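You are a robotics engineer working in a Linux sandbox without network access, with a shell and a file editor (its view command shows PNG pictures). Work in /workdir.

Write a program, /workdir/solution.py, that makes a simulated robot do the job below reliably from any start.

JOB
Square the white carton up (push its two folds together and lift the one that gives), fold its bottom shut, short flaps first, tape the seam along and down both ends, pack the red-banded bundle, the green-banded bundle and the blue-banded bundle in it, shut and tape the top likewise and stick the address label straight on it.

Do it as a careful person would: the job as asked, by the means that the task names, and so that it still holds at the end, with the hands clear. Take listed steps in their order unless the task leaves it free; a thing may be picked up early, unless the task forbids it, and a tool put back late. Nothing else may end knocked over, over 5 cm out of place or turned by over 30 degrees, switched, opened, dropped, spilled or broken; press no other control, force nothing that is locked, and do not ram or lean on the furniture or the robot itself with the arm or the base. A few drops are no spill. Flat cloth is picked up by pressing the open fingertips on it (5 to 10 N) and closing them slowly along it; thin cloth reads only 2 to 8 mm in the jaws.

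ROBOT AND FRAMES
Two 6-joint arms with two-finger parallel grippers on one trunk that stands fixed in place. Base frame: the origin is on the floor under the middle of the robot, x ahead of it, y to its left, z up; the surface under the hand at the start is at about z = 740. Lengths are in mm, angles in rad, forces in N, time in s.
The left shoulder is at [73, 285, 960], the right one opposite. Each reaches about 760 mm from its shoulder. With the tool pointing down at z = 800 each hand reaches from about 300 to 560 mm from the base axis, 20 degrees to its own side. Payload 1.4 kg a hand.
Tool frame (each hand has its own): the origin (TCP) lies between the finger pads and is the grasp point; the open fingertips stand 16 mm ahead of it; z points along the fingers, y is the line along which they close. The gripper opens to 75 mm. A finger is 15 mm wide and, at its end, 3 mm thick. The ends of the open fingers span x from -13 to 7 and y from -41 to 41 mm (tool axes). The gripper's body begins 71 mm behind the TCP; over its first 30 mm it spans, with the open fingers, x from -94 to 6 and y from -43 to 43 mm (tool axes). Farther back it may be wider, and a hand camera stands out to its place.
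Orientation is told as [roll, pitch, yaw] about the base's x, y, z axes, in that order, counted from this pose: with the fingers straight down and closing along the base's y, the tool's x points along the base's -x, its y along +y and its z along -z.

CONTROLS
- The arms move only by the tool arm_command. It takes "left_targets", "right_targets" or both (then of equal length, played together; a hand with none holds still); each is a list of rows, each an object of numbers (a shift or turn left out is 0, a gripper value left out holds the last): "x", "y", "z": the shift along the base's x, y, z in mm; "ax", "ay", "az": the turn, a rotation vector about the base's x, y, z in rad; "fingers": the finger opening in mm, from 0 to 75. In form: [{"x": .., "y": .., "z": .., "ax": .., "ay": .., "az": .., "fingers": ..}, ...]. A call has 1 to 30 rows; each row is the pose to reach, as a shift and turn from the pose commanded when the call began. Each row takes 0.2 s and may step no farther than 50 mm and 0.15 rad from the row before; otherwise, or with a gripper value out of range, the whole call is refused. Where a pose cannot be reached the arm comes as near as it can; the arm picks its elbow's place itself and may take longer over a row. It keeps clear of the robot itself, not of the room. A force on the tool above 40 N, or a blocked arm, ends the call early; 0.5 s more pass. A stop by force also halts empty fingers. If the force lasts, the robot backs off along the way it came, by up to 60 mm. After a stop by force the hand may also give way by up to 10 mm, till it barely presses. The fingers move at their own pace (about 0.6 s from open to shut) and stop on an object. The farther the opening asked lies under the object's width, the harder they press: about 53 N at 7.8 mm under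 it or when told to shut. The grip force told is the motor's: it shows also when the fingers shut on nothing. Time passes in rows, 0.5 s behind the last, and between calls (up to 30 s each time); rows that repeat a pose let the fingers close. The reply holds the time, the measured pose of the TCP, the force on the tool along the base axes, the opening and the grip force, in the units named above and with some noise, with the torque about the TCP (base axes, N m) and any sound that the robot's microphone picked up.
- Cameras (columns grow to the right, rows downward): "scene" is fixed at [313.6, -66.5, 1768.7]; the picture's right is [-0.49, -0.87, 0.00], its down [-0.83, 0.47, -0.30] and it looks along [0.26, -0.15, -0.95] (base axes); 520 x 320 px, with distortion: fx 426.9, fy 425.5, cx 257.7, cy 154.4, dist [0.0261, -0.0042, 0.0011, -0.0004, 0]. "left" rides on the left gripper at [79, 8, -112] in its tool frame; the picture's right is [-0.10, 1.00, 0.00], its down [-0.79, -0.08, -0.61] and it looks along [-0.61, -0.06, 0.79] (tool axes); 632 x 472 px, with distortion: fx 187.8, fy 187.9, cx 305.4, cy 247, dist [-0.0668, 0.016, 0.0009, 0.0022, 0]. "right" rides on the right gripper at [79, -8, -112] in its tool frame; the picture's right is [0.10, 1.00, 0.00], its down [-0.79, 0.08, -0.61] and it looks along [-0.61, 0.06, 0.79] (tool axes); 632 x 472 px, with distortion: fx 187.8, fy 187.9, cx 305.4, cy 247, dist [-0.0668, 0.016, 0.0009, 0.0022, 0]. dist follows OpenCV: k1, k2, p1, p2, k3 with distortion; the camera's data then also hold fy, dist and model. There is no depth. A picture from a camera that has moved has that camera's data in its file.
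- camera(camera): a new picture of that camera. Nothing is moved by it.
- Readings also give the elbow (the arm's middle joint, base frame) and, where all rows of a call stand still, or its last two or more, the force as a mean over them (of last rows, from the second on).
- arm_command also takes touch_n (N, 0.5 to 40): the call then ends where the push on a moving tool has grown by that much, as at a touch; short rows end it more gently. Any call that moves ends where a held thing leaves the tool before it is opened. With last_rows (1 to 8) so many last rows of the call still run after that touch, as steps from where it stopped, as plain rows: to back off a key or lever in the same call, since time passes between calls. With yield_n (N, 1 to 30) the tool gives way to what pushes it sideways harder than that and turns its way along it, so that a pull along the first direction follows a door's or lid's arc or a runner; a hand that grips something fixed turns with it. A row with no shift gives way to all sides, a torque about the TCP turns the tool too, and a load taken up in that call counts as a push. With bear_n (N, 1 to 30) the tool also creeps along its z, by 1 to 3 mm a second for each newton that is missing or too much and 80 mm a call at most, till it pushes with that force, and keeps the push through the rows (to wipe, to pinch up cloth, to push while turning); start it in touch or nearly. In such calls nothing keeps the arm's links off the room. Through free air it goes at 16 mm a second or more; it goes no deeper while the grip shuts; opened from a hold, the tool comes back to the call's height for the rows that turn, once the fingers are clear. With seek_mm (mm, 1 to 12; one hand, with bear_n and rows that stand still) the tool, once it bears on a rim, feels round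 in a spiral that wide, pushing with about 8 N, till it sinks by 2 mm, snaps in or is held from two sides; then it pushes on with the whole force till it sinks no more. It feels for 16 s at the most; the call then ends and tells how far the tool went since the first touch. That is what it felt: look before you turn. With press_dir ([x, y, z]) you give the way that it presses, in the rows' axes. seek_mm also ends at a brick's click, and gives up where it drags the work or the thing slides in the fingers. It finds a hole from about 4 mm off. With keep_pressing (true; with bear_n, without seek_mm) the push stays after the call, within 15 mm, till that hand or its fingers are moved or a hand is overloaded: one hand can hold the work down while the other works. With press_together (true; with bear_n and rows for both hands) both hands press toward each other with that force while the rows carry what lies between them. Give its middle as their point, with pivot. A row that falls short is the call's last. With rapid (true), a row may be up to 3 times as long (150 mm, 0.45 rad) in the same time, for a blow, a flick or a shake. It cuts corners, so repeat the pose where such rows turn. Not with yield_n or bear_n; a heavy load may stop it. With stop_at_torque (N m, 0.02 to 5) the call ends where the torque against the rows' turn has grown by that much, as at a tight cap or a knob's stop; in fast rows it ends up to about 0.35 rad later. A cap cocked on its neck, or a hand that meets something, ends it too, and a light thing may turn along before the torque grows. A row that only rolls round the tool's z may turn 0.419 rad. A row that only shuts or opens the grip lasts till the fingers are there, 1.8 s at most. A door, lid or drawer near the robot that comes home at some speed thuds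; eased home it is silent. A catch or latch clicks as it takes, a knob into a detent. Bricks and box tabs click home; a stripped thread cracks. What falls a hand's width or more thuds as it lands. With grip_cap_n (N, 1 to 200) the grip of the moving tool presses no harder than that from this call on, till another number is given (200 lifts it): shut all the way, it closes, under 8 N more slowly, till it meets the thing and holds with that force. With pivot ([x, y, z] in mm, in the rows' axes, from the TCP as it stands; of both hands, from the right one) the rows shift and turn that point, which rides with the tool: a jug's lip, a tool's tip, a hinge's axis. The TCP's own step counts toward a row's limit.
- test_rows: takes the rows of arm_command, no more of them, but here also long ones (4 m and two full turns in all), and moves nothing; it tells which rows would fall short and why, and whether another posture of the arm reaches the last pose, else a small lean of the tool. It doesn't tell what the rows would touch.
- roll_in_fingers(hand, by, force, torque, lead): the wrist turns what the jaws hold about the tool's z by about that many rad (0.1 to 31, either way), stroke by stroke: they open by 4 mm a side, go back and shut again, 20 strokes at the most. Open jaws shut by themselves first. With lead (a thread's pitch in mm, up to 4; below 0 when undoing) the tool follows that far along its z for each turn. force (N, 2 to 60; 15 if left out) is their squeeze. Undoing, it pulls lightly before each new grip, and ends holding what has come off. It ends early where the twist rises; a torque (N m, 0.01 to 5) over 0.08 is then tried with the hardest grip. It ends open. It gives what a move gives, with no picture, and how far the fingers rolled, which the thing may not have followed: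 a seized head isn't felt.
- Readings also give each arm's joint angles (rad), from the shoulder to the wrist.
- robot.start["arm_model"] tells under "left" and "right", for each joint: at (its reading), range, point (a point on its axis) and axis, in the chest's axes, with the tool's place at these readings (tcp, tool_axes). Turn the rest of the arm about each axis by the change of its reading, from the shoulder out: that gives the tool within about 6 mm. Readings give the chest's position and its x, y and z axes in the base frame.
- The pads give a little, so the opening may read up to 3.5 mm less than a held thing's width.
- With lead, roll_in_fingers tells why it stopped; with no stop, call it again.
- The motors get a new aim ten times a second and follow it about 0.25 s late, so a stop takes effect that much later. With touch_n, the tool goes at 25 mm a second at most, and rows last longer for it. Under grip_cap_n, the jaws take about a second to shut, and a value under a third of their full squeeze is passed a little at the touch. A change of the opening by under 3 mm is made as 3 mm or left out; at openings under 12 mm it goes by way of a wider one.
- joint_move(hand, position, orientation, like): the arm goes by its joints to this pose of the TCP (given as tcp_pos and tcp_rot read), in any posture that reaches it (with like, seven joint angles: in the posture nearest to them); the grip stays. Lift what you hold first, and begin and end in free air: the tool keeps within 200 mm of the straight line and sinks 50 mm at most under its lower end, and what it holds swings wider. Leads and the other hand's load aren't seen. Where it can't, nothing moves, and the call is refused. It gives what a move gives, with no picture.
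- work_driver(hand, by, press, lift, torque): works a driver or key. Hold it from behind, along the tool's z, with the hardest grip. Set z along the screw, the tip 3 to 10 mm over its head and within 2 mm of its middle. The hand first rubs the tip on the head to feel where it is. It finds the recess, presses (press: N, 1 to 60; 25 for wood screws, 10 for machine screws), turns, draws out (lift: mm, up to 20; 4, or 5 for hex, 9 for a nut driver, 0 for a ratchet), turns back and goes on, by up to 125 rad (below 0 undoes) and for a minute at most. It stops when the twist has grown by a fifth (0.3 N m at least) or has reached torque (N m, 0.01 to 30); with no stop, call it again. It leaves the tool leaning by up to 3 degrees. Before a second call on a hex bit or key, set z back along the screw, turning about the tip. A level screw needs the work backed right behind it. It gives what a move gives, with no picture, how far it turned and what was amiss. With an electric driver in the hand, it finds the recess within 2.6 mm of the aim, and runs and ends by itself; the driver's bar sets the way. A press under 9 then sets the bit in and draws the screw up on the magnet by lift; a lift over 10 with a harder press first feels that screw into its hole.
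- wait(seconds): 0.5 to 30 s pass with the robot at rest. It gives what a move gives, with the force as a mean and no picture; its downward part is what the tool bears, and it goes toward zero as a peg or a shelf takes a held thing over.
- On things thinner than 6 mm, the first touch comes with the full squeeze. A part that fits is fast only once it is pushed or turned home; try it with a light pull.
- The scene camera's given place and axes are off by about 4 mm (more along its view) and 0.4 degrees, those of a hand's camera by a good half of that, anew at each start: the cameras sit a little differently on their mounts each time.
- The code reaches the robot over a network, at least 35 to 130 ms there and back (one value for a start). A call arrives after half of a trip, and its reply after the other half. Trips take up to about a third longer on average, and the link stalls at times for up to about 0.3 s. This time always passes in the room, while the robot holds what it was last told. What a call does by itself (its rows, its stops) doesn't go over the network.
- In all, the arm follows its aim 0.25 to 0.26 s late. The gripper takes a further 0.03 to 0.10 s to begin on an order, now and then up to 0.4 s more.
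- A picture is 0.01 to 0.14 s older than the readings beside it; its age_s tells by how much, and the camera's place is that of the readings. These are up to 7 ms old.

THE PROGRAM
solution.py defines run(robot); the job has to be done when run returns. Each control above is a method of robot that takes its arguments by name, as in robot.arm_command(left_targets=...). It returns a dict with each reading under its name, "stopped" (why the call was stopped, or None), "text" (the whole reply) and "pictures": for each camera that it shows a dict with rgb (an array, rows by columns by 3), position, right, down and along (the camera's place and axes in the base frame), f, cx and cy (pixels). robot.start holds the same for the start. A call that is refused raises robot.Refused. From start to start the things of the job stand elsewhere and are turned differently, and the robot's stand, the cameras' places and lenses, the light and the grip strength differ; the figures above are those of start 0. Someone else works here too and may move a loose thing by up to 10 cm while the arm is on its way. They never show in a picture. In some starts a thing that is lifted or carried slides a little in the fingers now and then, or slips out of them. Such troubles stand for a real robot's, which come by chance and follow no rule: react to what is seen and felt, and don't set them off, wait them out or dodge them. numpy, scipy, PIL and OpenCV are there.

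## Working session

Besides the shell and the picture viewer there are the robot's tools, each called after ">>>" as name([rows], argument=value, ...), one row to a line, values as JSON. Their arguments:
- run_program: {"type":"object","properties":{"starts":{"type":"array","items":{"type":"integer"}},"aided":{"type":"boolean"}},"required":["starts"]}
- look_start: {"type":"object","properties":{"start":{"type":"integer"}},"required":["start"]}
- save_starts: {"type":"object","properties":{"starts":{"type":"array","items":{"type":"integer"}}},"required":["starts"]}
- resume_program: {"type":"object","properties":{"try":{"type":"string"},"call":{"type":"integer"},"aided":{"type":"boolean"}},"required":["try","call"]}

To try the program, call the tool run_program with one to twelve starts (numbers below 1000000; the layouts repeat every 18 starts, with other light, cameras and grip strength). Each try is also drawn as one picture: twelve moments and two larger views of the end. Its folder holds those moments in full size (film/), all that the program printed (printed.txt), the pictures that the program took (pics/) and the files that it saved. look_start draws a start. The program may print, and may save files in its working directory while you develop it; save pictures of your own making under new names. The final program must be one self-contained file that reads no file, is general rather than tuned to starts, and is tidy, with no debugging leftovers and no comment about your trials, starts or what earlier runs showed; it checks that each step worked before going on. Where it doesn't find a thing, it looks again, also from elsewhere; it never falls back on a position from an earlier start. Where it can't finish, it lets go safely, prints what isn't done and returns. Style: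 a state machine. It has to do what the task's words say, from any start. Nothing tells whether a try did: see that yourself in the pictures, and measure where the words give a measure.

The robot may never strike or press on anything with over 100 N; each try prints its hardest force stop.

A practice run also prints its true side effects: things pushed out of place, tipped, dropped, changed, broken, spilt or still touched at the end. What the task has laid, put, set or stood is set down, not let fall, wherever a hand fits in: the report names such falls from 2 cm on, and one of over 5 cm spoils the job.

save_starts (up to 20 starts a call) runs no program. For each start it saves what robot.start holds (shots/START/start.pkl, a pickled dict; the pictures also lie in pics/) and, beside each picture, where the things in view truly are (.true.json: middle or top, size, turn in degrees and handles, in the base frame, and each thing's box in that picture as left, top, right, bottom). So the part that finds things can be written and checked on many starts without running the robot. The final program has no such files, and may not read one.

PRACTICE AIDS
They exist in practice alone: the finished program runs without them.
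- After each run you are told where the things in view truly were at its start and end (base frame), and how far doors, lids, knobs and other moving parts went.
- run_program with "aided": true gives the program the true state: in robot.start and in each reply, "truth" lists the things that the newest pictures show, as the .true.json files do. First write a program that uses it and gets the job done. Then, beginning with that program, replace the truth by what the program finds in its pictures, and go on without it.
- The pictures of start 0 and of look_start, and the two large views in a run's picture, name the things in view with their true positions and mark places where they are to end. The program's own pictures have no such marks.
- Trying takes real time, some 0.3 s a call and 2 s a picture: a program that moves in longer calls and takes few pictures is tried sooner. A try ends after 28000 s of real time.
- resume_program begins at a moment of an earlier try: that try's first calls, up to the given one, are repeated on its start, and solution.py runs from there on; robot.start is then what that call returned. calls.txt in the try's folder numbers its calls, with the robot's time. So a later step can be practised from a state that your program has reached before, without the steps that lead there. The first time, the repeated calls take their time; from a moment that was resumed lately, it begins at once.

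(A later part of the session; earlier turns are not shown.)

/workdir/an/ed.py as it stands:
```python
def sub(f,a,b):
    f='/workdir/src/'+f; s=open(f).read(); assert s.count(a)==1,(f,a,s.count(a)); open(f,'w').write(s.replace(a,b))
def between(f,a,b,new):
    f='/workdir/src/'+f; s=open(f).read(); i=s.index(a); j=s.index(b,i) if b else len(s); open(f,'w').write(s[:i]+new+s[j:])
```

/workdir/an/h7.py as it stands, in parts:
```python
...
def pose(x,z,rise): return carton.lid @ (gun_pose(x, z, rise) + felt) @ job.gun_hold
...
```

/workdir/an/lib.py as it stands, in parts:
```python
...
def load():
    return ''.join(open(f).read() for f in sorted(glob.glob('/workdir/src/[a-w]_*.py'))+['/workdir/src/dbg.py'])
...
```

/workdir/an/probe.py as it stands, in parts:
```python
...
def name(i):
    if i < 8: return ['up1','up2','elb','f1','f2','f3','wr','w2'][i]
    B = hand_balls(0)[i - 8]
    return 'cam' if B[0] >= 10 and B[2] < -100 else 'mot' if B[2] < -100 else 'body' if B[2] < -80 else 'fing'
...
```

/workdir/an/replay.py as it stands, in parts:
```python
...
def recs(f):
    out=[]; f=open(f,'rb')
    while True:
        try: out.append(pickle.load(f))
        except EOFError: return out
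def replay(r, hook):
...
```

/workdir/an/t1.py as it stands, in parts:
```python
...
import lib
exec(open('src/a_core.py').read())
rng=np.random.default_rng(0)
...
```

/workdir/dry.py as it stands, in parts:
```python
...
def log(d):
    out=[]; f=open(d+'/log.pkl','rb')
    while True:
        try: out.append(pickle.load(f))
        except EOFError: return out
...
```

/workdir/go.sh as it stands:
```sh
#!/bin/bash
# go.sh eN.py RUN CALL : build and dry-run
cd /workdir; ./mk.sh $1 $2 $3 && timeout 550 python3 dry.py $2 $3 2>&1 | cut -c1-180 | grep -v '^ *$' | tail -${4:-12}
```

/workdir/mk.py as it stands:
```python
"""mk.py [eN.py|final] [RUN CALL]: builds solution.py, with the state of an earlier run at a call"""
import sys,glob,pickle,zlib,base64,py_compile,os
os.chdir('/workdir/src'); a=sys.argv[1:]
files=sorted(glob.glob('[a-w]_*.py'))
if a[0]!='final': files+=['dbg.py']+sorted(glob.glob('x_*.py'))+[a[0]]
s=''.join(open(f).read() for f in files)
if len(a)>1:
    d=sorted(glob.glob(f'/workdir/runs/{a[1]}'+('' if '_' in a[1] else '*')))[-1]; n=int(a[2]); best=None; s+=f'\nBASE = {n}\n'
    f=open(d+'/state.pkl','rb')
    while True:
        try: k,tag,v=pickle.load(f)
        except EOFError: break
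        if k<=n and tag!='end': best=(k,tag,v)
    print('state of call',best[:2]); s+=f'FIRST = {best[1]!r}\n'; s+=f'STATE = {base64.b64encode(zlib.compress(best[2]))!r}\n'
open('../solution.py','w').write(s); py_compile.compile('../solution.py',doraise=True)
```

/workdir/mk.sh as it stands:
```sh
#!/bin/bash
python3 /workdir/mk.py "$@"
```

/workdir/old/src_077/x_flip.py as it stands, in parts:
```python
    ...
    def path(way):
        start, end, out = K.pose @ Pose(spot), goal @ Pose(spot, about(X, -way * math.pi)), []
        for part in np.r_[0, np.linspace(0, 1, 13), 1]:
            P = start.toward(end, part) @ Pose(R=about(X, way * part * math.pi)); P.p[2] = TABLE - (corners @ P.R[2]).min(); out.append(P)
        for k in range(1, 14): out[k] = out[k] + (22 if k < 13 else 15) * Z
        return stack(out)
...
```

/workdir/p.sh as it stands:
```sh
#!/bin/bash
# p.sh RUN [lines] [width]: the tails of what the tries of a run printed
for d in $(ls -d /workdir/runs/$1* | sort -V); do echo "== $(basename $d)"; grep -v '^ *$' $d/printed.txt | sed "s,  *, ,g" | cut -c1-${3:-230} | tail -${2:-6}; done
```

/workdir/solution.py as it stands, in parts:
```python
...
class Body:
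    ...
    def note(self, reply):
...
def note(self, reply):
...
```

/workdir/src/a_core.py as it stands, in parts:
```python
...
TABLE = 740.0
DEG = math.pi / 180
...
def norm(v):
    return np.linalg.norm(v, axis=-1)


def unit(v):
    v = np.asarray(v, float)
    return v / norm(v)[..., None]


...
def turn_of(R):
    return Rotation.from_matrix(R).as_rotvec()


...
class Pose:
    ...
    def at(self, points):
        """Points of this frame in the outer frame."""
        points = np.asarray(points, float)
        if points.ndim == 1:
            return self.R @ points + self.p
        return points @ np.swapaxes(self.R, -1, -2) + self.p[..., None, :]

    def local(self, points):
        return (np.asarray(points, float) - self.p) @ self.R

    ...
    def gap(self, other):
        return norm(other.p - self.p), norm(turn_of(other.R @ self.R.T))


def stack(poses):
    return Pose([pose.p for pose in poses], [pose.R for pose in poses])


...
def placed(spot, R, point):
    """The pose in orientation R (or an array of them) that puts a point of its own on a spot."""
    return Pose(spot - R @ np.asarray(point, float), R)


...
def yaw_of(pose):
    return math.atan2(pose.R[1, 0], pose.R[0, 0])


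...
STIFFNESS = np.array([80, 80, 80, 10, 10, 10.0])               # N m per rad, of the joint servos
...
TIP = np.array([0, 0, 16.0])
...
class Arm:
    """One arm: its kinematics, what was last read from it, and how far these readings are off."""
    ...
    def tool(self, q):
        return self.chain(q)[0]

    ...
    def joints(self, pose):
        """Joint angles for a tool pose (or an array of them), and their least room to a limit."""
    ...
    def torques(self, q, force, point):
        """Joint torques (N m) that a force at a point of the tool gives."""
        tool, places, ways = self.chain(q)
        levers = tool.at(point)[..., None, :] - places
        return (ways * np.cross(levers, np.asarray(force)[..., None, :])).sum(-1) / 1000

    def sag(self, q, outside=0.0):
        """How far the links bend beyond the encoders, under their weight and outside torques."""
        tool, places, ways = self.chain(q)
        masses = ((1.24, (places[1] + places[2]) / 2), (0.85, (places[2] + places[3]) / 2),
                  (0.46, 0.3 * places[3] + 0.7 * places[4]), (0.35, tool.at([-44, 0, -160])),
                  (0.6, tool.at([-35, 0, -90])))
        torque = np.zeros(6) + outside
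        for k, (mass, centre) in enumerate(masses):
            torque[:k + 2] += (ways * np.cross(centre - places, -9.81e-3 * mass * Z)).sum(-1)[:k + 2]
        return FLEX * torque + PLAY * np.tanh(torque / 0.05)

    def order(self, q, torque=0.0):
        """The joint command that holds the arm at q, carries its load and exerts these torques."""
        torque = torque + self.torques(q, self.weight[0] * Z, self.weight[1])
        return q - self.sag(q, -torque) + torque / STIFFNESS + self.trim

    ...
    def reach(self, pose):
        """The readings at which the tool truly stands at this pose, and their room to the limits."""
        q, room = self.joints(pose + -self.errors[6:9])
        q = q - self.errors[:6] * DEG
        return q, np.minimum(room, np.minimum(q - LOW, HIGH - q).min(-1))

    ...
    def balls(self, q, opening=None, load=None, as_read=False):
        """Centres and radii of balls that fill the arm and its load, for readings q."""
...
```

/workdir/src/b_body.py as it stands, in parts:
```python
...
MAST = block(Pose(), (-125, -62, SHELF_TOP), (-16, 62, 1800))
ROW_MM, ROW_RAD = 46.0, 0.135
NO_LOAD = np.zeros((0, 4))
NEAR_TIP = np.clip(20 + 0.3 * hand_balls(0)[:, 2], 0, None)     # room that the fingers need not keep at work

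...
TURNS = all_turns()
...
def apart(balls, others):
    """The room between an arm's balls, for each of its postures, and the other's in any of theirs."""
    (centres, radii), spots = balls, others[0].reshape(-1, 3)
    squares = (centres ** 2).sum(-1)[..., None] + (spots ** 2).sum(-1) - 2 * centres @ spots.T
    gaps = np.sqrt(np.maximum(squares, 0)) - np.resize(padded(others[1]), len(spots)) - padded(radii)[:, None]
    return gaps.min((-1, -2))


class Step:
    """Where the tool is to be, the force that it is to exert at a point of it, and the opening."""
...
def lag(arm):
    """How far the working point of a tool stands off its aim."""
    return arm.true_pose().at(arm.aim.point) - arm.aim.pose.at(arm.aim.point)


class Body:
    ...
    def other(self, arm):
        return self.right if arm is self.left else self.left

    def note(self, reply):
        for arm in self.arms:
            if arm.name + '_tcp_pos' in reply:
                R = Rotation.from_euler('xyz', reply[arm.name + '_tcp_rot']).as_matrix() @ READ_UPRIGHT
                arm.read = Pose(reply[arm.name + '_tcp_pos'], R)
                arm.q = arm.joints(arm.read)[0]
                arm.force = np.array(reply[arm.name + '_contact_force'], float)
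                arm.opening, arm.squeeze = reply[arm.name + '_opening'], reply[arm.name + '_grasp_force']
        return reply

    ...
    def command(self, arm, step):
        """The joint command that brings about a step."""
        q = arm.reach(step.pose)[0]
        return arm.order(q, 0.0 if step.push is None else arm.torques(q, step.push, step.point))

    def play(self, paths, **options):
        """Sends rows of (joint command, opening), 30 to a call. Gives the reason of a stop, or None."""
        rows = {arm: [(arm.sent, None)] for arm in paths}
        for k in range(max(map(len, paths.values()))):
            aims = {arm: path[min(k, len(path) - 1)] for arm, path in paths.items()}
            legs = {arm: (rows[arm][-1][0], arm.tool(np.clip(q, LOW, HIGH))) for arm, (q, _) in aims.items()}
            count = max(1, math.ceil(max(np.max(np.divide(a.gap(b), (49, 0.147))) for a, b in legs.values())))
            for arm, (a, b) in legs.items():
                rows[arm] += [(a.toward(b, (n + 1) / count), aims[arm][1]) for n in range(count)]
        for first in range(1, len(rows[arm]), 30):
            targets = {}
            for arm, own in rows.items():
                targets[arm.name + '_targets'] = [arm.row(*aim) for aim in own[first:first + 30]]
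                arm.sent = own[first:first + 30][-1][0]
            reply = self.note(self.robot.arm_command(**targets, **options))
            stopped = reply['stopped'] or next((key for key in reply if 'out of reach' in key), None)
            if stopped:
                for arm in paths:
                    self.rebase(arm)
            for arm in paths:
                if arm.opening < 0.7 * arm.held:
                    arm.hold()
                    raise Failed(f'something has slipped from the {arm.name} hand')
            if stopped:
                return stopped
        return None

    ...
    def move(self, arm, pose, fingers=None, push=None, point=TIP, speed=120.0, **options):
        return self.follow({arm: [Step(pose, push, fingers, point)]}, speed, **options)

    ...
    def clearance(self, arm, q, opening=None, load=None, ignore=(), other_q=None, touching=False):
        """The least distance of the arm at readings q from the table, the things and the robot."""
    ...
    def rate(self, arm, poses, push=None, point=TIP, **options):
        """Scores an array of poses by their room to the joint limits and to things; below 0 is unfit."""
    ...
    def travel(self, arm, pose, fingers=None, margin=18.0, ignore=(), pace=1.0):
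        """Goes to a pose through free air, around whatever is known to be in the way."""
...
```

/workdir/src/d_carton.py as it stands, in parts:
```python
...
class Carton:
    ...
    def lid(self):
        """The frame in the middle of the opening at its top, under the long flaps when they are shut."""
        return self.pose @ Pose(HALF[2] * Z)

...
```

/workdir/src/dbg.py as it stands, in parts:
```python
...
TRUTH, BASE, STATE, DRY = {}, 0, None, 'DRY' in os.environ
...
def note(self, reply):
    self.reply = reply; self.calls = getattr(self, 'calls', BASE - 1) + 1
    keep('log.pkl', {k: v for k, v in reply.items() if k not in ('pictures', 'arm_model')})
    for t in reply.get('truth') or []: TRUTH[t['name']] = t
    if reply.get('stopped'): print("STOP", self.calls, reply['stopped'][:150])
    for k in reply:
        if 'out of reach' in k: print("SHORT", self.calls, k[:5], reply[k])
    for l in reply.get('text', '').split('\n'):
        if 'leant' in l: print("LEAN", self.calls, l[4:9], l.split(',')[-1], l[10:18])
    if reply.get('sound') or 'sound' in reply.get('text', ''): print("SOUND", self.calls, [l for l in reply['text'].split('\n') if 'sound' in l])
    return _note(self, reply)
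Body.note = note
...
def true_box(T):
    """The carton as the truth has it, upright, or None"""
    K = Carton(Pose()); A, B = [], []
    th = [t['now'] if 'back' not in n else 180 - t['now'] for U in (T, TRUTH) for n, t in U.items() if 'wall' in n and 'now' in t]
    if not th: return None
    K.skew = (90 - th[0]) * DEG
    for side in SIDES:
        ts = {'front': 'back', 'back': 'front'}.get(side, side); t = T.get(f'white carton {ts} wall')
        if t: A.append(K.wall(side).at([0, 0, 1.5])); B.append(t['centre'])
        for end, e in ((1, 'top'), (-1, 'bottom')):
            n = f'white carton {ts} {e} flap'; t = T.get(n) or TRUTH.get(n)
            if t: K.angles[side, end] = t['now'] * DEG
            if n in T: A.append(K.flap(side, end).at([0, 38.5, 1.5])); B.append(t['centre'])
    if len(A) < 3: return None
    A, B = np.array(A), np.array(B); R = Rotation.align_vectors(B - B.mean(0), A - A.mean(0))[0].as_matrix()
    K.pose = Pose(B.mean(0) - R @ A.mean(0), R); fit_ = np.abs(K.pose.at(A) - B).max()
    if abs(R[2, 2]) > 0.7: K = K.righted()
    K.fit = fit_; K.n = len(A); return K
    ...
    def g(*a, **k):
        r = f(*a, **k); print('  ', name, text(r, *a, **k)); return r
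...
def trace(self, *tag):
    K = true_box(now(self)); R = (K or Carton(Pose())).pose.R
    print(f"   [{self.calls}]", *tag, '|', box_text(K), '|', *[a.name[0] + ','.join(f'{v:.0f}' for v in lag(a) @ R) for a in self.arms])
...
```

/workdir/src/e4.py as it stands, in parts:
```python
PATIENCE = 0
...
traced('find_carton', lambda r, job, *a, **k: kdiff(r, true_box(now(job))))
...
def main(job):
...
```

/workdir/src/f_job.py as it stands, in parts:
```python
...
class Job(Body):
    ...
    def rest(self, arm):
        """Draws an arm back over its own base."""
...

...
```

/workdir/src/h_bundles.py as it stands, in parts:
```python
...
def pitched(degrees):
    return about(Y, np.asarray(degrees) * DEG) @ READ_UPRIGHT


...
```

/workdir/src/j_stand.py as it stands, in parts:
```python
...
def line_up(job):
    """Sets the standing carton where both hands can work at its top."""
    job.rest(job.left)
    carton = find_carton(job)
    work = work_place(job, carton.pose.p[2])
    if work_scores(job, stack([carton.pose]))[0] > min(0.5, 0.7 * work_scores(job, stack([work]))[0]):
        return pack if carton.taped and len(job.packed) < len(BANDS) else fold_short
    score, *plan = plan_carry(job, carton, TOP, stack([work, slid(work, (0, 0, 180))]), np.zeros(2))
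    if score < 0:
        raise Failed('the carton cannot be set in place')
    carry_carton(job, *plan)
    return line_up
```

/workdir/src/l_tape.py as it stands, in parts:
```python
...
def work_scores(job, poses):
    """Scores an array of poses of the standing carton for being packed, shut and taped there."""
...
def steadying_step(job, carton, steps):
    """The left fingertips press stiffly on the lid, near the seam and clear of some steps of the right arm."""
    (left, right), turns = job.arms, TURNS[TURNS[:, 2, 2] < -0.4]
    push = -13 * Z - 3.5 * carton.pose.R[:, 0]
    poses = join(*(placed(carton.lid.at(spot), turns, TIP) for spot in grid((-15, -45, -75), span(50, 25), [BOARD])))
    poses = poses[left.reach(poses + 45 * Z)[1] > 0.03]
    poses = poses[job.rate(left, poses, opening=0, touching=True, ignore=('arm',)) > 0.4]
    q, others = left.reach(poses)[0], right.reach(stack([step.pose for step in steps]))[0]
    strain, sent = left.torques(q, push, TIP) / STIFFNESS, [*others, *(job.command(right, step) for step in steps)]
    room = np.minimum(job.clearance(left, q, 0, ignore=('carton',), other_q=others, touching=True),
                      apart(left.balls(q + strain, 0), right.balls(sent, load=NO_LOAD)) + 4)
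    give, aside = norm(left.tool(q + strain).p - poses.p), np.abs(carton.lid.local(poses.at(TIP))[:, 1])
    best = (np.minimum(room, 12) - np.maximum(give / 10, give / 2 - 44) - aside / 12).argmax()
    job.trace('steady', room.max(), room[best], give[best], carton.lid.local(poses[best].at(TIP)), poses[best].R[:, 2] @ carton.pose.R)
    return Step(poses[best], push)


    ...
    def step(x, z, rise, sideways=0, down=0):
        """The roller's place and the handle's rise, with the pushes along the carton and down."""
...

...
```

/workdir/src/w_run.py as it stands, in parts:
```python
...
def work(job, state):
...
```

```bash
cd /workdir && cat > /tmp/a.py <<'EOF'
exec(open('/workdir/an/replay.py').read())
for run in ('089','094','102'):
    last={}
    def hook(G,job,k,kw,r):
        for a in job.arms:
            if a.name+'_targets' not in kw: continue
            if r['stopped']:
                rows=kw[a.name+'_targets']; S0=last[a.name]
                for row in [None]+rows:
                    P=S0 if row is None else G['Pose'](S0.p+[row[c] for c in 'xyz'],G['turn']([row[c] for c in ('ax','ay','az')])@S0.R)
                    print(run,k,np.round(P.gap(a.read),3),np.round(a.joints(P)[0]-a.q,3), np.round(P.p-a.read.p))
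            last[a.name]=a.sent
    try: replay(run,hook)
    except Exception as e: print(run,repr(e))
EOF
timeout 550 python3 /tmp/a.py; grep -h -B3 -A1 "STOP" runs/053_start1/printed.txt runs/054_start1/printed.txt | cut -c1-200
```

```text
089 50 [96.61  0.29] [-0.02  0.09  0.05  0.17  0.02 -0.03] [  3.  17. -95.]
089 50 [105.07   0.32] [-0.02  0.09  0.05  0.18  0.03 -0.03] [   1.   19. -103.]
089 50 [113.51   0.34] [-0.02  0.1   0.06  0.2   0.03 -0.03] [  -0.   20. -112.]
089 50 [121.94   0.37] [-0.02  0.11  0.06  0.22  0.03 -0.03] [  -2.   22. -120.]
094 25 [3.62 0.01] [ 0.    0.02 -0.03  0.02 -0.    0.  ] [-1. -2. -3.]
094 25 [14.56  0.03] [ 0.    0.02  0.01  0.   -0.    0.  ] [ -3.  -0. -14.]
094 25 [26.41  0.05] [ 0.    0.02  0.04 -0.01 -0.   -0.  ] [ -5.   2. -26.]
094 25 [38.33  0.07] [ 0.    0.02  0.07 -0.02 -0.   -0.  ] [ -7.   4. -37.]
094 25 [50.24  0.1 ] [ 0.    0.03  0.1  -0.03 -0.   -0.01] [-10.   7. -49.]
094 25 [62.14  0.12] [ 0.    0.03  0.13 -0.04 -0.   -0.01] [-12.  10. -60.]
094 25 [71.92  0.15] [ 0.    0.04  0.13 -0.02 -0.   -0.01] [-16.  15. -68.]
094 25 [81.74  0.19] [-0.    0.05  0.14 -0.    0.   -0.01] [-19.  21. -77.]
094 25 [91.55  0.22] [-0.    0.06  0.14  0.02  0.01 -0.02] [-22.  28. -84.]
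094 25 [101.31   0.26] [-0.    0.06  0.15  0.04  0.01 -0.02] [-26.  34. -92.]
094 25 [111.01   0.29] [-0.01  0.07  0.15  0.06  0.01 -0.02] [-29.  40. -99.]
094 25 [120.62   0.33] [-0.01  0.08  0.16  0.08  0.02 -0.03] [ -33.   46. -106.]
094 25 [130.13   0.36] [-0.01  0.09  0.17  0.1   0.02 -0.03] [ -37.   53. -113.]
102 173 [84.7   0.25] [0.   0.09 0.04 0.1  0.05 0.02] [-27.  39. -70.]
102 173 [90.4   0.27] [0.   0.1  0.04 0.11 0.06 0.03] [-29.  45. -73.]
102 173 [96.14  0.29] [-0.    0.1   0.04  0.13  0.07  0.03] [-30.  50. -76.]
102 173 [101.9    0.32] [-0.01  0.1   0.05  0.14  0.08  0.03] [-31.  56. -79.]
102 173 [107.68   0.34] [-0.01  0.11  0.05  0.16  0.09  0.03] [-33.  61. -82.]
102 173 [113.45   0.36] [-0.01  0.11  0.05  0.17  0.1   0.04] [-34.  67. -85.]
102 173 [119.22   0.39] [-0.01  0.11  0.06  0.18  0.1   0.04] [-36.  73. -88.]
   l [44.  6. 16.] off[-1.  6.  6.] F[ -0.  -1. -12.]
[219](0, 0, 44, 14) box [ 462. -133.  866.] yaw -45 xz 0.00 zz -1.00 th 87 Lb89 Rb89 Fb66 Bb39
   l [46. 12.  9.] off[ 1. 12.  9.] F[ -1.  -0. -16.]
STOP 220 stopped in row 3 (left hand): the arm was blocked (hand on something outside); the commanded pose is now the measured one
[220](0, 0, 44, 17) box [ 471. -135.  866.] yaw -45 xz -0.00 zz -1.00 th 88 Lb88 Rb89 Fb38 Bb39
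--
   l [80. -2. 36.] off[-5. -2. 21.] F[ -1.   1. -12.]
[220](0, 12) box [ 448. -145.  868.] yaw -44 xz 0.02 zz -1.00 th 87 Lb90 Rb90 Ft4 Fb90 Bb89
   l [86. -3. -1.] off[ 1. -3. -1.] F[  3.   1. -11.]
STOP 221 stopped in row 5 (left hand): the arm was blocked (hand on something outside); the commanded pose is now the measured one
[221](0, 16) box [ 452. -149.  866.] yaw -43 xz -0.00 zz -1.00 th 87 Lb89 Rb90 Ft2 Fb76 Bb76
```

```bash
cd /workdir && cat > /tmp/a.py <<'EOF'
exec(open('/workdir/an/replay.py').read())
for run in ('102',):
    def hook(G,job,k,kw,r):
        for a in job.arms:
            if a.name+'_targets' not in kw or a.aim.push is None: continue
            R=G['Rotation'].from_euler('xyz',r[a.name+'_tcp_rot']).as_matrix()@G['READ_UPRIGHT']; P=G['Pose'](r[a.name+'_tcp_pos'],R)
            q=a.reach(a.aim.pose)[0]; g=a.tool(q+a.torques(q,a.aim.push,a.aim.point)/G['STIFFNESS']).gap(a.tool(q)); m=a.sent.gap(P)
            if g[1]>0.22: print(k+544,a.name,np.round(a.aim.push,1),'pred %.0f %.3f meas %.0f %.3f'%(*g,*m))
    replay(run,hook)
EOF
timeout 550 python3 /tmp/a.py
```

```text
629 left [ 1.1  0.2 -9.5] pred 80 0.254 meas 83 0.255
630 left [  1.2   0.3 -10.5] pred 88 0.277 meas 91 0.278
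631 left [  1.3   0.3 -11.2] pred 93 0.292 meas 92 0.301
632 left [  1.3   0.3 -11.3] pred 93 0.288 meas 96 0.329
634 left [  1.2   0.3 -10.5] pred 86 0.264 meas 62 0.201
652 left [-1.1 -0.3 -9.5] pred 85 0.245 meas 91 0.268
653 left [ -1.2  -0.3 -10.5] pred 93 0.274 meas 100 0.291
654 left [ -1.3  -0.3 -11.3] pred 101 0.300 meas 62 0.168
655 left [ -1.3  -0.4 -10.5] pred 93 0.282 meas 60 0.176
656 left [-1.2 -0.3 -9.5] pred 85 0.258 meas 58 0.179
657 left [-1.1 -0.3 -8.5] pred 76 0.233 meas 61 0.188
658 left [-1.  -0.3 -8. ] pred 71 0.221 meas 67 0.199
659 left [-1.2 -0.3 -9. ] pred 80 0.248 meas 87 0.253
660 left [ -0.  -0. -12.] pred 103 0.313 meas 110 0.322
696 left [  0.1  -2.  -12. ] pred 98 0.294 meas 104 0.308
697 right [-0.2  7.  -0. ] pred 44 0.249 meas 38 0.186
699 left [ -0.  -0. -12.] pred 103 0.313 meas 110 0.330
702 right [ 0. -0. -7.] pred 66 0.224 meas 26 0.082
703 right [-0.  1. -7.] pred 66 0.222 meas 27 0.091
715 left [ -0.  -0. -11.] pred 79 0.237 meas 85 0.248
717 left [ -0.1   3.5 -13. ] pred 112 0.369 meas 128 0.424
```

```bash
cd /workdir && cat > /tmp/e.py <<'EOF'
import sys; sys.path.insert(0,'/workdir/an')
from ed import *
sub('a_core.py','''    def sag(self, q, outside=0.0):''','''    def strain(self, q, torque):
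        """How far the command has to lie off the tool for these torques; beyond 1 the arm counts as blocked."""
        mm, rad = self.tool(q + torque / STIFFNESS).gap(self.tool(q))
        return np.maximum(mm / 112, rad / 0.295)

    def sag(self, q, outside=0.0):''')
sub('a_core.py','''        return norm(other.p - self.p), norm(turn_of(other.R @ self.R.T))''','''        return norm(other.p - self.p), norm(turn_of(other.R @ np.swapaxes(self.R, -1, -2)))''')
sub('b_body.py','''        return arm.order(q, 0.0 if step.push is None else arm.torques(q, step.push, step.point))
''','''        torque = np.zeros(6) if step.push is None else arm.torques(q, step.push, step.point)
        return arm.order(q, torque / max(arm.strain(q, torque), 1))
''')
between('l_tape.py',"    strain, sent = left.torques","    return Step(poses[best], push)",'''    torque, sent = left.torques(q, push, TIP), [*others, *(job.command(right, step) for step in steps)]
    strain, aside = left.strain(q, torque), np.abs(carton.lid.local(poses.at(TIP))[:, 1])
    ordered = q + torque / STIFFNESS / np.maximum(strain, 1)[:, None]
    room = np.minimum(job.clearance(left, q, 0, ignore=('carton',), other_q=others, touching=True),
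                      apart(left.balls(ordered, 0), right.balls(sent, load=NO_LOAD)) + 4)
    best = (np.minimum(room, 12) - np.maximum(10 * strain, 40 * strain - 30) - aside / 12).argmax()
    job.trace('steady', room.max(), room[best], strain[best], carton.lid.local(poses[best].at(TIP)), poses[best].R[:, 2] @ carton.pose.R)
''')
sub('j_stand.py','''    if work_scores(job, stack([carton.pose]))[0] > min(0.5, 0.7 * work_scores(job, stack([work]))[0]):
''','''    here, there = work_scores(job, stack([carton.pose, work]))
    job.trace('line up', round(here, 2), round(there, 2), work.p, round(yaw_of(work) / DEG))
    if here > min(0.5, 0.7 * there) or np.max(np.divide(carton.pose.gap(work), (11, 4 * DEG))) < 1:
''')
sub('dbg.py',"""    if reply.get('sound') or 'sound' in reply.get('text', ''): print("SOUND", self.calls, [l for l in reply['text'].split('\\n') if 'sound' in l])""","""    if reply.get('heard'): print("HEARD", self.calls, reply['heard'])""")
EOF
python3 /tmp/e.py; grep -n "heard" -r runs/102_start6/log.pkl | head -2; python3 - <<'EOF'
import pickle
f=open('/workdir/runs/102_start6/log.pkl','rb'); k=0
while True:
    try: r=pickle.load(f)
    except EOFError: break
    if 'heard' in r['text']: print(k+544, r.get('heard'), [x for x in r if x not in('truth','text')][-4:])
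    k+=1
EOF
./go.sh e4.py 102 688 30 | grep -i "steady\|->\|end"
```

```text
697 rip ['chest position', 'chest axes', 'heard', 'stops so far']
698 rip ['chest position', 'chest axes', 'heard', 'stops so far']
702 rip ['chest position', 'chest axes', 'heard', 'stops so far']
703 rip, rip ['chest position', 'chest axes', 'heard', 'stops so far']
706 rip, rip, rip, rip, rip, rip ['chest position', 'chest axes', 'heard', 'stops so far']
707 rip ['chest position', 'chest axes', 'heard', 'stops so far']
716 rip ['chest position', 'chest axes', 'heard', 'stops so far']
[688] -> tape t=1266 real=0
   [705] steady 22.68089216409483 13.481249786477534 1.2519379560760013 [-75.  -0.   3.] [ 0.54 -0.16 -0.82] | [ 430. -224.  791.] yaw -88  th 92 L90 R90 F90 B90 | l0,0,0 r0,0,0
[716] -> put_gun_down t=1266 real=1
[725] -> check_tape t=1266 real=3
[725] -> return_gun t=1266 real=3
[727] -> take_label t=1266 real=3
end 727grep: runs/102_start6/log.pkl: binary file matches
```

```bash
cd /workdir && sed -i "s/if reply.get('heard'): print/if reply.get('heard', 'rip').replace('rip', '').strip(', '): print/" src/dbg.py && ./mk.sh e4.py 102 688
```

```text
state of call (688, 'tape')
```

>>> resume_program(try="102_start6", call=688, aided=true)

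```text
start 6: the program ran to its end; ended at 1335 s after 30 calls; force stops 0; side effects: order gun is still touched; picture: runs/103_start6/film.png
truly, at the start (base frame, mm): red-banded bundle middle [506.0, -210.0, 757.0], turned -76.0 degrees; white carton inside top [280.0, -216.0, 818.0], turned -135.0 degrees; green-banded bundle middle [407.0, -18.0, 757.0], turned 102.0 degrees; blue-banded bundle middle [508.0, 81.0, 757.0], turned -119.0 degrees; address label middle [590.0, -110.0, 815.0], turned -135.0 degrees; white carton front top flap middle [374.0, -310.0, 742.0], turned to 0.0 degrees (shut 90.0, open 0.0); white carton back top flap middle [268.0, -416.0, 751.0], turned to 0.0 degrees (shut 90.0, open 0.0); white carton left top flap middle [396.0, -283.0, 748.0], turned to 0.0 degrees (shut 90.0, open 0.0); white carton back wall middle [205.0, -354.0, 751.0], turned to 178.0 degrees (shut 90.0, open 0.0); white carton left wall middle [336.0, -223.0, 748.0], turned to 2.0 degrees (shut 90.0, open 0.0); carton leaflet middle [505.0, -547.0, 873.0], turned -135.0 degrees; white carton left bottom flap middle [276.0, -163.0, 748.0], turned to 0.0 degrees (shut 90.0, open 0.0); white carton front bottom flap middle [248.0, -185.0, 742.0], turned to 0.0 degrees (shut 90.0, open 0.0); white carton back bottom flap middle [142.0, -291.0, 751.0], turned to 0.0 degrees (shut 90.0, open 0.0); red tape gun middle [30.0, -548.0, 769.0], turned -35.0 degrees; label feeder middle [609.0, -128.0, 777.0], turned -135.0 degrees
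truly, at the end (base frame, mm): white carton middle [353.0, -224.0, 792.0], turned 92.0 degrees; white carton inside top [429.0, -222.0, 748.0], turned 92.0 degrees; green-banded bundle middle [441.0, -278.0, 764.0], turned -89.0 degrees; blue-banded bundle middle [439.0, -226.0, 798.0], turned 93.0 degrees; address label middle [590.0, -110.0, 815.0], turned -135.0 degrees; white carton right top flap middle [425.0, -151.0, 839.0], turned to 89.7 degrees (shut 90.0, open 0.0); white carton back top flap middle [468.0, -226.0, 843.0], turned to 90.0 degrees (shut 90.0, open 0.0); red tape gun middle [419.0, 49.0, 827.0], turned -88.0 degrees; white carton front top flap middle [391.0, -223.0, 843.0], turned to 90.0 degrees (shut 90.0, open 0.0); white carton right wall middle [426.0, -113.0, 792.0], turned to 92.2 degrees (shut 90.0, open 0.0); white carton back wall middle [506.0, -225.0, 792.0], turned to 87.8 degrees (shut 90.0, open 0.0); white carton left top flap middle [434.0, -298.0, 839.0], turned to 89.7 degrees (shut 90.0, open 0.0); white carton front bottom flap middle [391.0, -223.0, 742.0], turned to 90.0 degrees (shut 90.0, open 0.0); white carton left wall middle [433.0, -336.0, 792.0], turned to 92.2 degrees (shut 90.0, open 0.0); label feeder middle [609.0, -128.0, 777.0], turned -135.0 degrees; carton leaflet middle [505.0, -547.0, 873.0], turned -135.0 degrees
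truly, parts that move: white carton front top flap turns from 90 (shut) to 0 (open) degrees: 0 at the start, -6.8 to 90.3 on the way, 90 at the end; white carton back top flap turns from 90 (shut) to 0 (open) degrees: 0 at the start, -6.6 to 90 on the way, 90 at the end; white carton left top flap turns from 90 (shut) to 0 (open) degrees: 0 at the start, 0 to 96.2 on the way, 89.7 at the end; white carton back wall turns from 90 (shut) to 0 (open) degrees: 178 at the start, 87.7 to 178 on the way, 87.8 at the end; white carton left wall turns from 90 (shut) to 0 (open) degrees: 2 at the start, 2 to 92.3 on the way, 92.2 at the end; white carton left bottom flap turns from 90 (shut) to 0 (open) degrees: 0 at the start, 0 to 89.7 on the way, 89.7 at the end; white carton front bottom flap turns from 90 (shut) to 0 (open) degrees: 0 at the start, 0 to 90 on the way, 90 at the end; white carton back bottom flap turns from 90 (shut) to 0 (open) degrees: 0 at the start, 0 to 90 on the way, 90 at the end
```

```bash
cd /workdir && ./p.sh 103 10 190 | sed 's/np.float64//g'; cat > /tmp/a.py <<'EOF'
exec(open('/workdir/an/replay.py').read())
def hook(G,job,k,kw,r):
    if k<26: return
    for a in job.arms:
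        if a.name+'_targets' not in kw: continue
        R=G['Rotation'].from_euler('xyz',r[a.name+'_tcp_rot']).as_matrix()@G['READ_UPRIGHT']; P=G['Pose'](r[a.name+'_tcp_pos'],R)
        print(k+688,a.name,a.aim.push,np.round(a.sent.gap(a.read),3),np.round(a.sent.gap(P),3),np.round(a.joints(a.sent)[0]-a.q,3),np.round(a.joints(P)[0],2),np.round(a.joints(a.sent)[0],2),r[a.name+'_contact_force'],len(kw[a.name+'_targets']),r['stopped'])
replay('103',hook)
EOF
timeout 550 python3 /tmp/a.py
```

```text
== 103_start6
 [702] (104, 15.5, 82, 0, 7) | [ 429. -225. 792.] yaw -88 th 92 L90 R90 F90 B90 | l1,-3,4 r-0,-0,-0
 [703] (25, 15.5, 82, -1, 7) | [ 429. -225. 792.] yaw -88 th 92 L90 R90 F90 B90 | l1,-3,3 r-6,-0,0
 [707] (-104, 15.5, 18, -1, 7) | [ 429. -225. 792.] yaw -88 th 92 L90 R90 F90 B90 | l-3,2,-2 r-4,6,3
 [708] (-133, -21, -10) | [ 429. -225. 792.] yaw -88 th 92 L90 R90 F90 B90 | l-3,2,-2 r2,1,-3
 [711] steady 26.63330295504113 10.715295903462163 1.1642979892675809 [-45. 25. 3.] [ 0.72 -0.05 -0.7 ] | [ 429. -225. 792.] yaw -88 th 92 L90 R90 F90 B90 | l-3,2,-2 r1,-1,-2
 [717] ((-125.5), -21, -10, 3) | [ 429. -225. 792.] yaw -88 th 92 L90 R90 F90 B90 | l4,1,5 r4,-6,-1
STOP 718 stopped in row 3 (left hand): the arm was blocked; the commanded pose is now the measured one
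 at: tape:job.follow({left: [steady]}, 60) < follow:raise Failed('a move was cut short: ' + stopped)
tape: a move was cut short: stopped in row 3 (left hand): the arm was blocked; the commanded pose is now the measured one
end 718
714 left None [2.55 0.02] [3.63 0.01] [ 0.    0.03 -0.05  0.03 -0.02 -0.01] [0.65 1.15 0.76 0.69 0.93 1.34] [0.65 1.17 0.71 0.71 0.92 1.34] [-4.0, 2.2, -1.8] 1 None
715 left None [5.95 0.02] [5.09 0.01] [ 0.01  0.04 -0.06  0.03 -0.01 -0.01] [0.65 1.15 0.74 0.7  0.93 1.34] [0.65 1.18 0.7  0.73 0.93 1.34] [6.4, -6.3, -0.4] 1 None
716 left [ -0.  -0. -11.] [126.02   0.28] [100.52   0.28] [ 0.    0.14  0.06  0.06  0.14 -0.04] [0.65 1.2  0.77 0.63 0.94 1.33] [0.65 1.3  0.8  0.76 1.07 1.3 ] [4.8, -1.5, 11.6] 20 None
717 right [ 0.1 -3.   0. ] [24.88  0.07] [18.13  0.04] [-0.02 -0.04  0.04 -0.05  0.04 -0.04] [ 1.12  1.3   1.58 -1.27  2.63 -1.72] [ 1.11  1.28  1.58 -1.31  2.65 -1.77] [-1.1, -0.6, -1.6] 3 None
718 left [ -0.12   3.5  -13.  ] [112.58   0.33] [122.8    0.36] [-0.01  0.11  0.04  0.16  0.15 -0.04] [0.65 1.19 0.76 0.61 0.9  1.34] [0.64 1.3  0.8  0.79 1.09 1.3 ] [-0.1, -1.6, 0.7] 3 stopped in row 3 (left hand): the arm was blocked; the commanded pose is now the measured one
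```

```bash
cd /workdir && cat > /tmp/a.py <<'EOF'
import sys,glob,pickle,os,cv2,numpy as np,signal
from scipy.spatial.transform import Rotation
exec(open('/workdir/an/replay.py').read())
out=[]
for d in sorted(glob.glob('/workdir/runs/0[4-9]*')):
    if not os.path.exists(d+'/log.pkl'): continue
    L=recs(d+'/log.pkl')
    if not L or not isinstance(L[0],dict): continue
    big=max((np.linalg.norm(r.get(h+'_contact_force',[0])) for r in L for h in('left','right')),default=0)
    if big<11 or os.path.basename(d)>'084': continue
    J=[]; rows=[]
    class R:
        class Refused(Exception): pass
        start=L[0]; k=0
        def next(s):
            s.k+=1
            if s.k>=len(L): raise SystemExit
            return dict(L[s.k])
        def arm_command(s,**kw):
            r=s.next()
            for a in J[0].arms:
                if a.name+'_targets' not in kw or a.name+'_tcp_pos' not in r: continue
                P=G['Pose'](r[a.name+'_tcp_pos'],Rotation.from_euler('xyz',r[a.name+'_tcp_rot']).as_matrix()@np.diag([-1.,1,-1]))
                if r['stopped']: P=a.read
                g=a.sent.gap(P)
                if g[0]>100 or g[1]>0.3: rows.append((round(g[0]),round(g[1],2),os.path.basename(d),s.k,a.name[0],len(kw[a.name+'_targets']),np.round(a.joints(a.sent)[0]-a.joints(P)[0],2),np.round(r[a.name+'_contact_force']),(r['stopped'] or '')[:60]))
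            return r
        def camera(s,camera):
            r=s.next(); return dict(r,pictures={camera:dict(rgb=np.zeros((472,632,3),np.uint8),position=[0,0,0],right=[1,0,0],down=[0,1,0],along=[0,0,1],f=188,fy=188,cx=300,cy=240,dist=[0]*5)})
        def __getattr__(s,n): return lambda **k: s.next()
    os.environ.pop('DRY',None); os.makedirs('/tmp/dry',exist_ok=True); os.chdir('/tmp/dry')
    G={}
    try:
        exec(open(d+'/solution.py').read(),G); G['keep']=lambda *a:None; G['print']=lambda *a,**k:None; G['snap']=lambda b,*a,**k:b.note(b.robot.camera('left')) and None
        init=G['Body'].__init__
        def ini(self,*a,**k): J.append(self); init(self,*a,**k)
        G['Body'].__init__=ini
        signal.signal(signal.SIGALRM,lambda *a:sys.exit()); signal.alarm(25)
        G['run'](R())
    except SystemExit: pass
    except Exception as e: pass
    signal.alarm(0)
    out+=rows
for r in sorted(out,key=lambda r:-r[0])[:45]: print(*r)
EOF
timeout 570 python3 /tmp/a.py
```

```text
700 1.2 073_start1 43 l 21 [ 1.2  -0.69  0.16  1.26  0.12  2.2 ] [ 1. -1. -0.] 
637 2.86 074_start1 20 r 28 [-1.96 -0.76  0.05  0.2   0.66  1.45] [0. 2. 0.] 
631 1.18 073_start1 60 l 19 [-1.23  1.49 -1.61  0.09 -0.02 -0.04] [ 0. -3.  2.] 
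618 1.01 073_start1 35 l 19 [-1.23  0.66 -0.57 -0.17 -0.1  -0.23] [ 2.  7. -3.] 
566 2.45 067_start1 18 l 30 [-0.73 -0.14  0.56  1.62  0.43  0.38] [ 1. -1.  1.] 
552 0.58 074_start1 12 l 16 [-1.48  1.39 -1.42 -0.3  -0.15 -0.94] [ 1. -3.  1.] 
549 0.24 073_start1 18 l 17 [ 1.25 -1.39  1.35  0.78  0.89  1.32] [ 1. -1.  0.] 
533 1.06 073_start1 13 l 21 [-1.24  1.49 -1.44 -0.31 -0.22 -0.22] [ 2.  2. -2.] 
522 2.6 052_start1 21 r 30 [-1.24  0.04  0.7   0.34  0.51  2.15] [-3.  2. -8.] 
516 1.9 073_start1 69 r 17 [-2.12 -0.43 -0.37  0.22 -0.01 -0.28] [-0. -1.  0.] 
513 1.51 069_start1 38 r 30 [-0.64  1.97 -0.75 -1.49  0.8  -0.88] [ 3.  0. -8.] 
468 1.44 074_start1 29 r 13 [ 1.11  0.12 -0.    0.12 -0.06 -0.4 ] [-1.  0. -2.] 
457 1.9 066_start1 22 r 17 [ 1.23  0.07 -0.53  0.37 -0.57 -0.6 ] [-0.  3. -0.] 
445 0.68 080_start17 31 r 15 [ 2.13 -0.39 -0.43  0.12  0.73  1.81] [ 0.  3. -1.] 
439 2.93 066_start1 35 r 29 [-1.25  0.55 -0.29  1.27  0.03  2.09] [ 1. -0. -1.] 
430 0.59 074_start1 2 l 13 [-0.1  -1.25  0.46  0.53 -0.23 -0.61] [-4.  1. -0.] 
429 0.95 069_start1 20 l 14 [-0.87 -1.    0.48 -0.19 -0.62 -1.49] [ 2. -2.  0.] 
422 2.94 073_start1 78 r 24 [ 1.31 -0.25  0.56 -0.3  -0.01 -1.63] [0. 1. 1.] 
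413 0.96 071_start1 1 l 13 [ 0.87  1.01 -0.63  0.33  0.59  1.49] [ 2. -0.  5.] 
413 1.45 074_start1 44 r 15 [-1.54  0.82 -0.94 -0.21 -0.58 -0.13] [-2.  1.  0.] 
407 1.65 069_start1 12 l 15 [ 0.54  0.88  0.18 -1.31 -0.83  1.47] [ 2. -0.  5.] 
400 1.58 073_start1 68 l 14 [ 1.3  -0.05  0.75 -0.77 -0.16 -0.23] [-0. -1. -1.] 
385 1.45 073_start1 1 r 13 [ 0.12  1.09  0.46 -1.15 -1.34  0.07] [ 1. -1.  2.] 
381 1.25 074_start1 1 r 12 [ 0.86  0.69 -0.11 -0.    0.    1.95] [ 2. -2.  4.] 
374 1.24 074_start1 69 r 12 [ 0.84  0.67 -0.09 -0.   -0.02  1.93] [ 0. -1.  2.] 
365 0.22 074_start1 18 l 11 [ 1.59 -0.14  0.88 -0.14  0.41  1.58] [-2. -0. -5.] 
362 1.6 080_start17 44 r 15 [ 1.55  0.15 -0.02  0.16 -0.04 -0.01] [1. 0. 0.] 
359 0.8 044_start1 2 r 11 [-1.06  0.18 -0.27  0.81 -0.37 -0.76] [0. 1. 1.] 
356 1.68 065_start1 1 r 16 [-0.5  -0.21  0.05  0.45  0.74 -2.15] [-5. -1. -1.] 
333 2.4 074_start1 53 r 30 [ 1.43 -0.7   0.95 -0.23 -0.01 -2.46] [-4. -2. -2.] 
327 0.86 044_start1 12 r 12 [ 0.76 -0.33  0.58 -1.11 -0.13  0.85] [-5.  2. -3.] 
321 0.57 080_start17 42 r 14 [ 1.1   0.15 -0.02  0.16 -0.04  1.19] [ 0. -0. -0.] 
317 1.06 080_start17 33 r 9 [-0.87 -0.99  0.06  0.14 -0.85 -0.55] [-1. -3. -0.] 
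297 2.89 052_start1 15 r 28 [ 1.2   0.1  -0.95  0.91  0.26 -2.21] [0. 0. 0.] 
290 1.37 049_start1 33 l 13 [ 0.13  0.49 -0.43 -0.88 -0.59 -0.59] [ 2. -2.  1.] 
282 2.43 080_start17 29 r 14 [ 0.73  0.44 -0.99  0.63  0.18  3.1 ] [ 0.  1. -1.] 
279 1.1 049_start1 1 l 11 [ 0.42  0.49 -0.53 -0.51 -0.03 -0.54] [-2.  0. -1.] 
276 1.42 064_start1 16 l 14 [ 0.11  0.32  0.1  -1.18 -0.91  1.44] [ 4. -2.  2.] 
276 1.45 065_start1 10 l 14 [-0.24 -0.   -0.51  1.88  0.89 -0.74] [ 0. -0.  0.] 
273 1.01 049_start1 14 l 11 [ 0.68  0.04  0.08 -0.84  0.32 -0.13] [ 5. -3.  1.] 
271 1.09 052_start1 23 l 11 [-0.42 -0.21  0.15  0.86 -0.08  0.38] [0. 0. 1.] 
270 1.36 049_start1 15 l 13 [-0.02 -0.49  0.45  0.8   0.71  0.65] [ 7. -3.  2.] 
267 1.44 067_start1 14 l 14 [ 0.1   0.29  0.26 -1.84 -1.08  0.88] [ 0. -2.  1.] 
261 1.8 064_start1 32 r 17 [ 0.22  0.07  0.33 -0.66 -1.02  1.9 ] [-1.  1. -1.] 
254 0.79 049_start1 32 r 11 [ 0.44 -0.25  0.59 -0.98 -0.48  0.77] [-3.  2. -1.] 
```

```bash
cd /workdir && cat > src/e6.py <<'EOF'
Arm.strain = lambda self, q, t: 0.0
def main(job):
    a = job.left; job.rest(job.right)
    spot = np.array([440, 25, TABLE + 0.0])
    for want in ([0, 0, -1], [0.6, -0.3, -0.7], [-0.3, -0.7, -0.6], [0.7, -0.1, -0.45]):
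        poses = placed(spot, TURNS, TIP)
        score = job.rate(a, poses + 12 * Z, opening=0, touching=True)
        pose = poses[(np.minimum(score, 0.5) + 2 * poses.R[:, :, 2] @ unit(want)).argmax()]
        job.travel(a, pose + 30 * Z, 0); job.move(a, pose); out = []
        for f in np.arange(6, 40, 0.7):
            before = a.read; sent = a.tool(job.command(a, Step(pose, -f * Z)))
            try: job.move(a, pose, push=-f * Z)
            except Failed as e:
                print(pose.R[:, 2], 'blocked at', round(f, 1), np.round(sent.gap(before), 3), np.round(a.joints(sent)[0] - a.joints(before)[0], 3), 'ok:', out[-1:]); break
            out.append((*np.round(a.sent.gap(a.read), 3), *np.round(a.joints(a.sent)[0] - a.q, 3), *np.round(a.force)))
            if DRY and f > 8: print(pose.R[:, 2], score.max()); break
        job.move(a, pose + 40 * Z)
EOF
./go.sh e6.py 101 544
```

```text
state of call (544, 'fold_short')
[ 0.03  0.1  -1.  ] 1.0
[ 0.56 -0.2  -0.8 ] 1.0
[-0.03 -0.72 -0.7 ] 1.0
[ 0.85 -0.23 -0.47] 1.0
end 573
```

>>> resume_program(try="101_start6", call=544)

```text
start 6: the program ran to its end; ended at 1146 s after 121 calls; force stops 1, the hardest at 44 N; side effects: none; picture: runs/104_start6/film.png
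truly, at the start (base frame, mm): red-banded bundle middle [506.0, -210.0, 757.0], turned -76.0 degrees; white carton inside top [280.0, -216.0, 818.0], turned -135.0 degrees; green-banded bundle middle [407.0, -18.0, 757.0], turned 102.0 degrees; blue-banded bundle middle [508.0, 81.0, 757.0], turned -119.0 degrees; address label middle [590.0, -110.0, 815.0], turned -135.0 degrees; white carton front top flap middle [374.0, -310.0, 742.0], turned to 0.0 degrees (shut 90.0, open 0.0); white carton back top flap middle [268.0, -416.0, 751.0], turned to 0.0 degrees (shut 90.0, open 0.0); white carton left top flap middle [396.0, -283.0, 748.0], turned to 0.0 degrees (shut 90.0, open 0.0); white carton back wall middle [205.0, -354.0, 751.0], turned to 178.0 degrees (shut 90.0, open 0.0); white carton left wall middle [336.0, -223.0, 748.0], turned to 2.0 degrees (shut 90.0, open 0.0); carton leaflet middle [505.0, -547.0, 873.0], turned -135.0 degrees; white carton left bottom flap middle [276.0, -163.0, 748.0], turned to 0.0 degrees (shut 90.0, open 0.0); white carton front bottom flap middle [248.0, -185.0, 742.0], turned to 0.0 degrees (shut 90.0, open 0.0); white carton back bottom flap middle [142.0, -291.0, 751.0], turned to 0.0 degrees (shut 90.0, open 0.0); red tape gun middle [30.0, -548.0, 769.0], turned -35.0 degrees; label feeder middle [609.0, -128.0, 777.0], turned -135.0 degrees
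truly, at the end (base frame, mm): white carton middle [379.0, -209.0, 793.0], turned 96.0 degrees; green-banded bundle middle [470.0, -256.0, 764.0], turned -85.0 degrees; blue-banded bundle middle [462.0, -205.0, 798.0], turned 97.0 degrees; address label middle [590.0, -110.0, 815.0], turned -135.0 degrees; white carton right wall middle [444.0, -93.0, 793.0], turned to 92.3 degrees (shut 90.0, open 0.0); white carton right top flap middle [444.0, -92.0, 878.0], turned to -1.3 degrees (shut 90.0, open 0.0); white carton front bottom flap middle [416.0, -205.0, 742.0], turned to 89.8 degrees (shut 90.0, open 0.0); label feeder middle [609.0, -128.0, 777.0], turned -135.0 degrees; white carton back wall middle [532.0, -200.0, 792.0], turned to 87.7 degrees (shut 90.0, open 0.0); white carton front top flap middle [380.0, -209.0, 882.0], turned to 1.3 degrees (shut 90.0, open 0.0); white carton back top flap middle [532.0, -200.0, 881.0], turned to 1.2 degrees (shut 90.0, open 0.0); white carton left top flap middle [467.0, -316.0, 878.0], turned to 0.0 degrees (shut 90.0, open 0.0); white carton left wall middle [467.0, -316.0, 793.0], turned to 92.3 degrees (shut 90.0, open 0.0); carton leaflet middle [505.0, -547.0, 873.0], turned -135.0 degrees
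truly, parts that move: white carton front top flap turns from 90 (shut) to 0 (open) degrees: 0 at the start, 0 to 1.3 on the way, 1.3 at the end; white carton back top flap turns from 90 (shut) to 0 (open) degrees: 0 at the start, 0 to 1.2 on the way, 1.2 at the end; white carton left top flap turns from 90 (shut) to 0 (open) degrees: 0 at the start, 0 to 0 on the way, 0 at the end; white carton back wall turns from 90 (shut) to 0 (open) degrees: 178 at the start, 87.7 to 178 on the way, 87.7 at the end; white carton left wall turns from 90 (shut) to 0 (open) degrees: 2 at the start, 2 to 92.3 on the way, 92.3 at the end; white carton left bottom flap turns from 90 (shut) to 0 (open) degrees: 0 at the start, 0 to 89.7 on the way, 89.7 at the end; white carton front bottom flap turns from 90 (shut) to 0 (open) degrees: 0 at the start, 0 to 89.8 on the way, 89.8 at the end; white carton back bottom flap turns from 90 (shut) to 0 (open) degrees: 0 at the start, 0 to 89.8 on the way, 89.8 at the end
```

```bash
cd /workdir && ./p.sh 104 20 330 | sed 's/np.float64//g'
```

```text
== 104_start6
STOP 587 stopped in row 1 (left hand): the arm was blocked (hand on something outside); the commanded pose is now the measured one
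[ 0.03 0.1 -1. ] blocked at 33.3 [110.79 0.17] [-0. 0.19 0.07 -0.1 0.07 0.01] ok: [((108.188), (0.169), (-0.0), (0.182), (0.073), (-0.102), (0.072), (0.011), (2.0), (-1.0), (32.0))]
STOP 616 stopped in row 1 (left hand): the arm was blocked (hand on something outside); the commanded pose is now the measured one
[ 0.56 -0.2 -0.8 ] blocked at 23.5 [182.42 0.58] [ 0. 0.12 0.1 0.35 0.03 -0.06] ok: [((176.94), (0.562), (0.003), (0.117), (0.095), (0.336), (0.033), (-0.062), (-7.0), (5.0), (34.0))]
STOP 648 stopped in row 1 (left hand): the force on the tool passed its limit at 44 N (the readings are from after the stop); the commanded pose is now the mea
[-0.03 -0.72 -0.7 ] blocked at 25.6 [125.14 0.48] [ 0.01 0.2 -0.07 0.31 0.26 -0.05] ok: [((121.341), (0.467), (0.012), (0.193), (-0.078), (0.308), (0.249), (-0.049), (-6.0), (8.0), (36.0))]
STOP 664 stopped in row 2 (left hand): the arm was blocked (hand on something outside); the commanded pose is now the measured one
[ 0.85 -0.23 -0.47] blocked at 14.4 [139.46 0.55] [ 0.05 0.03 0.02 0.48 0.1 -0.06] ok: [((132.458), (0.529), (0.051), (0.021), (0.022), (0.46), (0.098), (-0.054), (-5.0), (3.0), (24.0))]
end 665
```

```bash
cd /workdir && cat > /tmp/e.py <<'EOF'
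import sys; sys.path.insert(0,'/workdir/an')
from ed import *
between('a_core.py',"    def strain(self","    def sag(",'''    def give(self, q, torque):
        """How far the command has to lie off the tool for these torques."""
        return norm(self.tool(q + torque / STIFFNESS).p - self.tool(q).p)

''')
sub('a_core.py','''        return norm(other.p - self.p), norm(turn_of(other.R @ np.swapaxes(self.R, -1, -2)))''','''        return norm(other.p - self.p), norm(turn_of(other.R @ self.R.T))''')
sub('b_body.py','''        return arm.order(q, torque / max(arm.strain(q, torque), 1))
''','''        behind = 0 if arm.aim.push is None else np.clip(-lag(arm) @ unit(arm.aim.push + 1e-9), 0, 15)
        return arm.order(q, torque / max(arm.give(q, torque) / (MOST_GIVE - behind), 1))
''')
sub('b_body.py','''ROW_MM, ROW_RAD = 46.0, 0.135
''','''ROW_MM, ROW_RAD = 46.0, 0.135
MOST_GIVE = 101.0       # an arm whose command lies much farther off counts as blocked
''')
sub('l_tape.py',"left.strain(q, torque),","left.give(q, torque) / MOST_GIVE,")
EOF
python3 /tmp/e.py; ./go.sh e4.py 102 688 30 | grep -i "steady\|end"
```

```text
   [705] steady 22.68089216409483 10.114500547036513 1.1115314591467802 [-75.  -0.   3.] [ 0.54 -0.16 -0.82] | [ 430. -224.  791.] yaw -88  th 92 L90 R90 F90 B90 | l0,0,0 r0,0,0
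end 727
```

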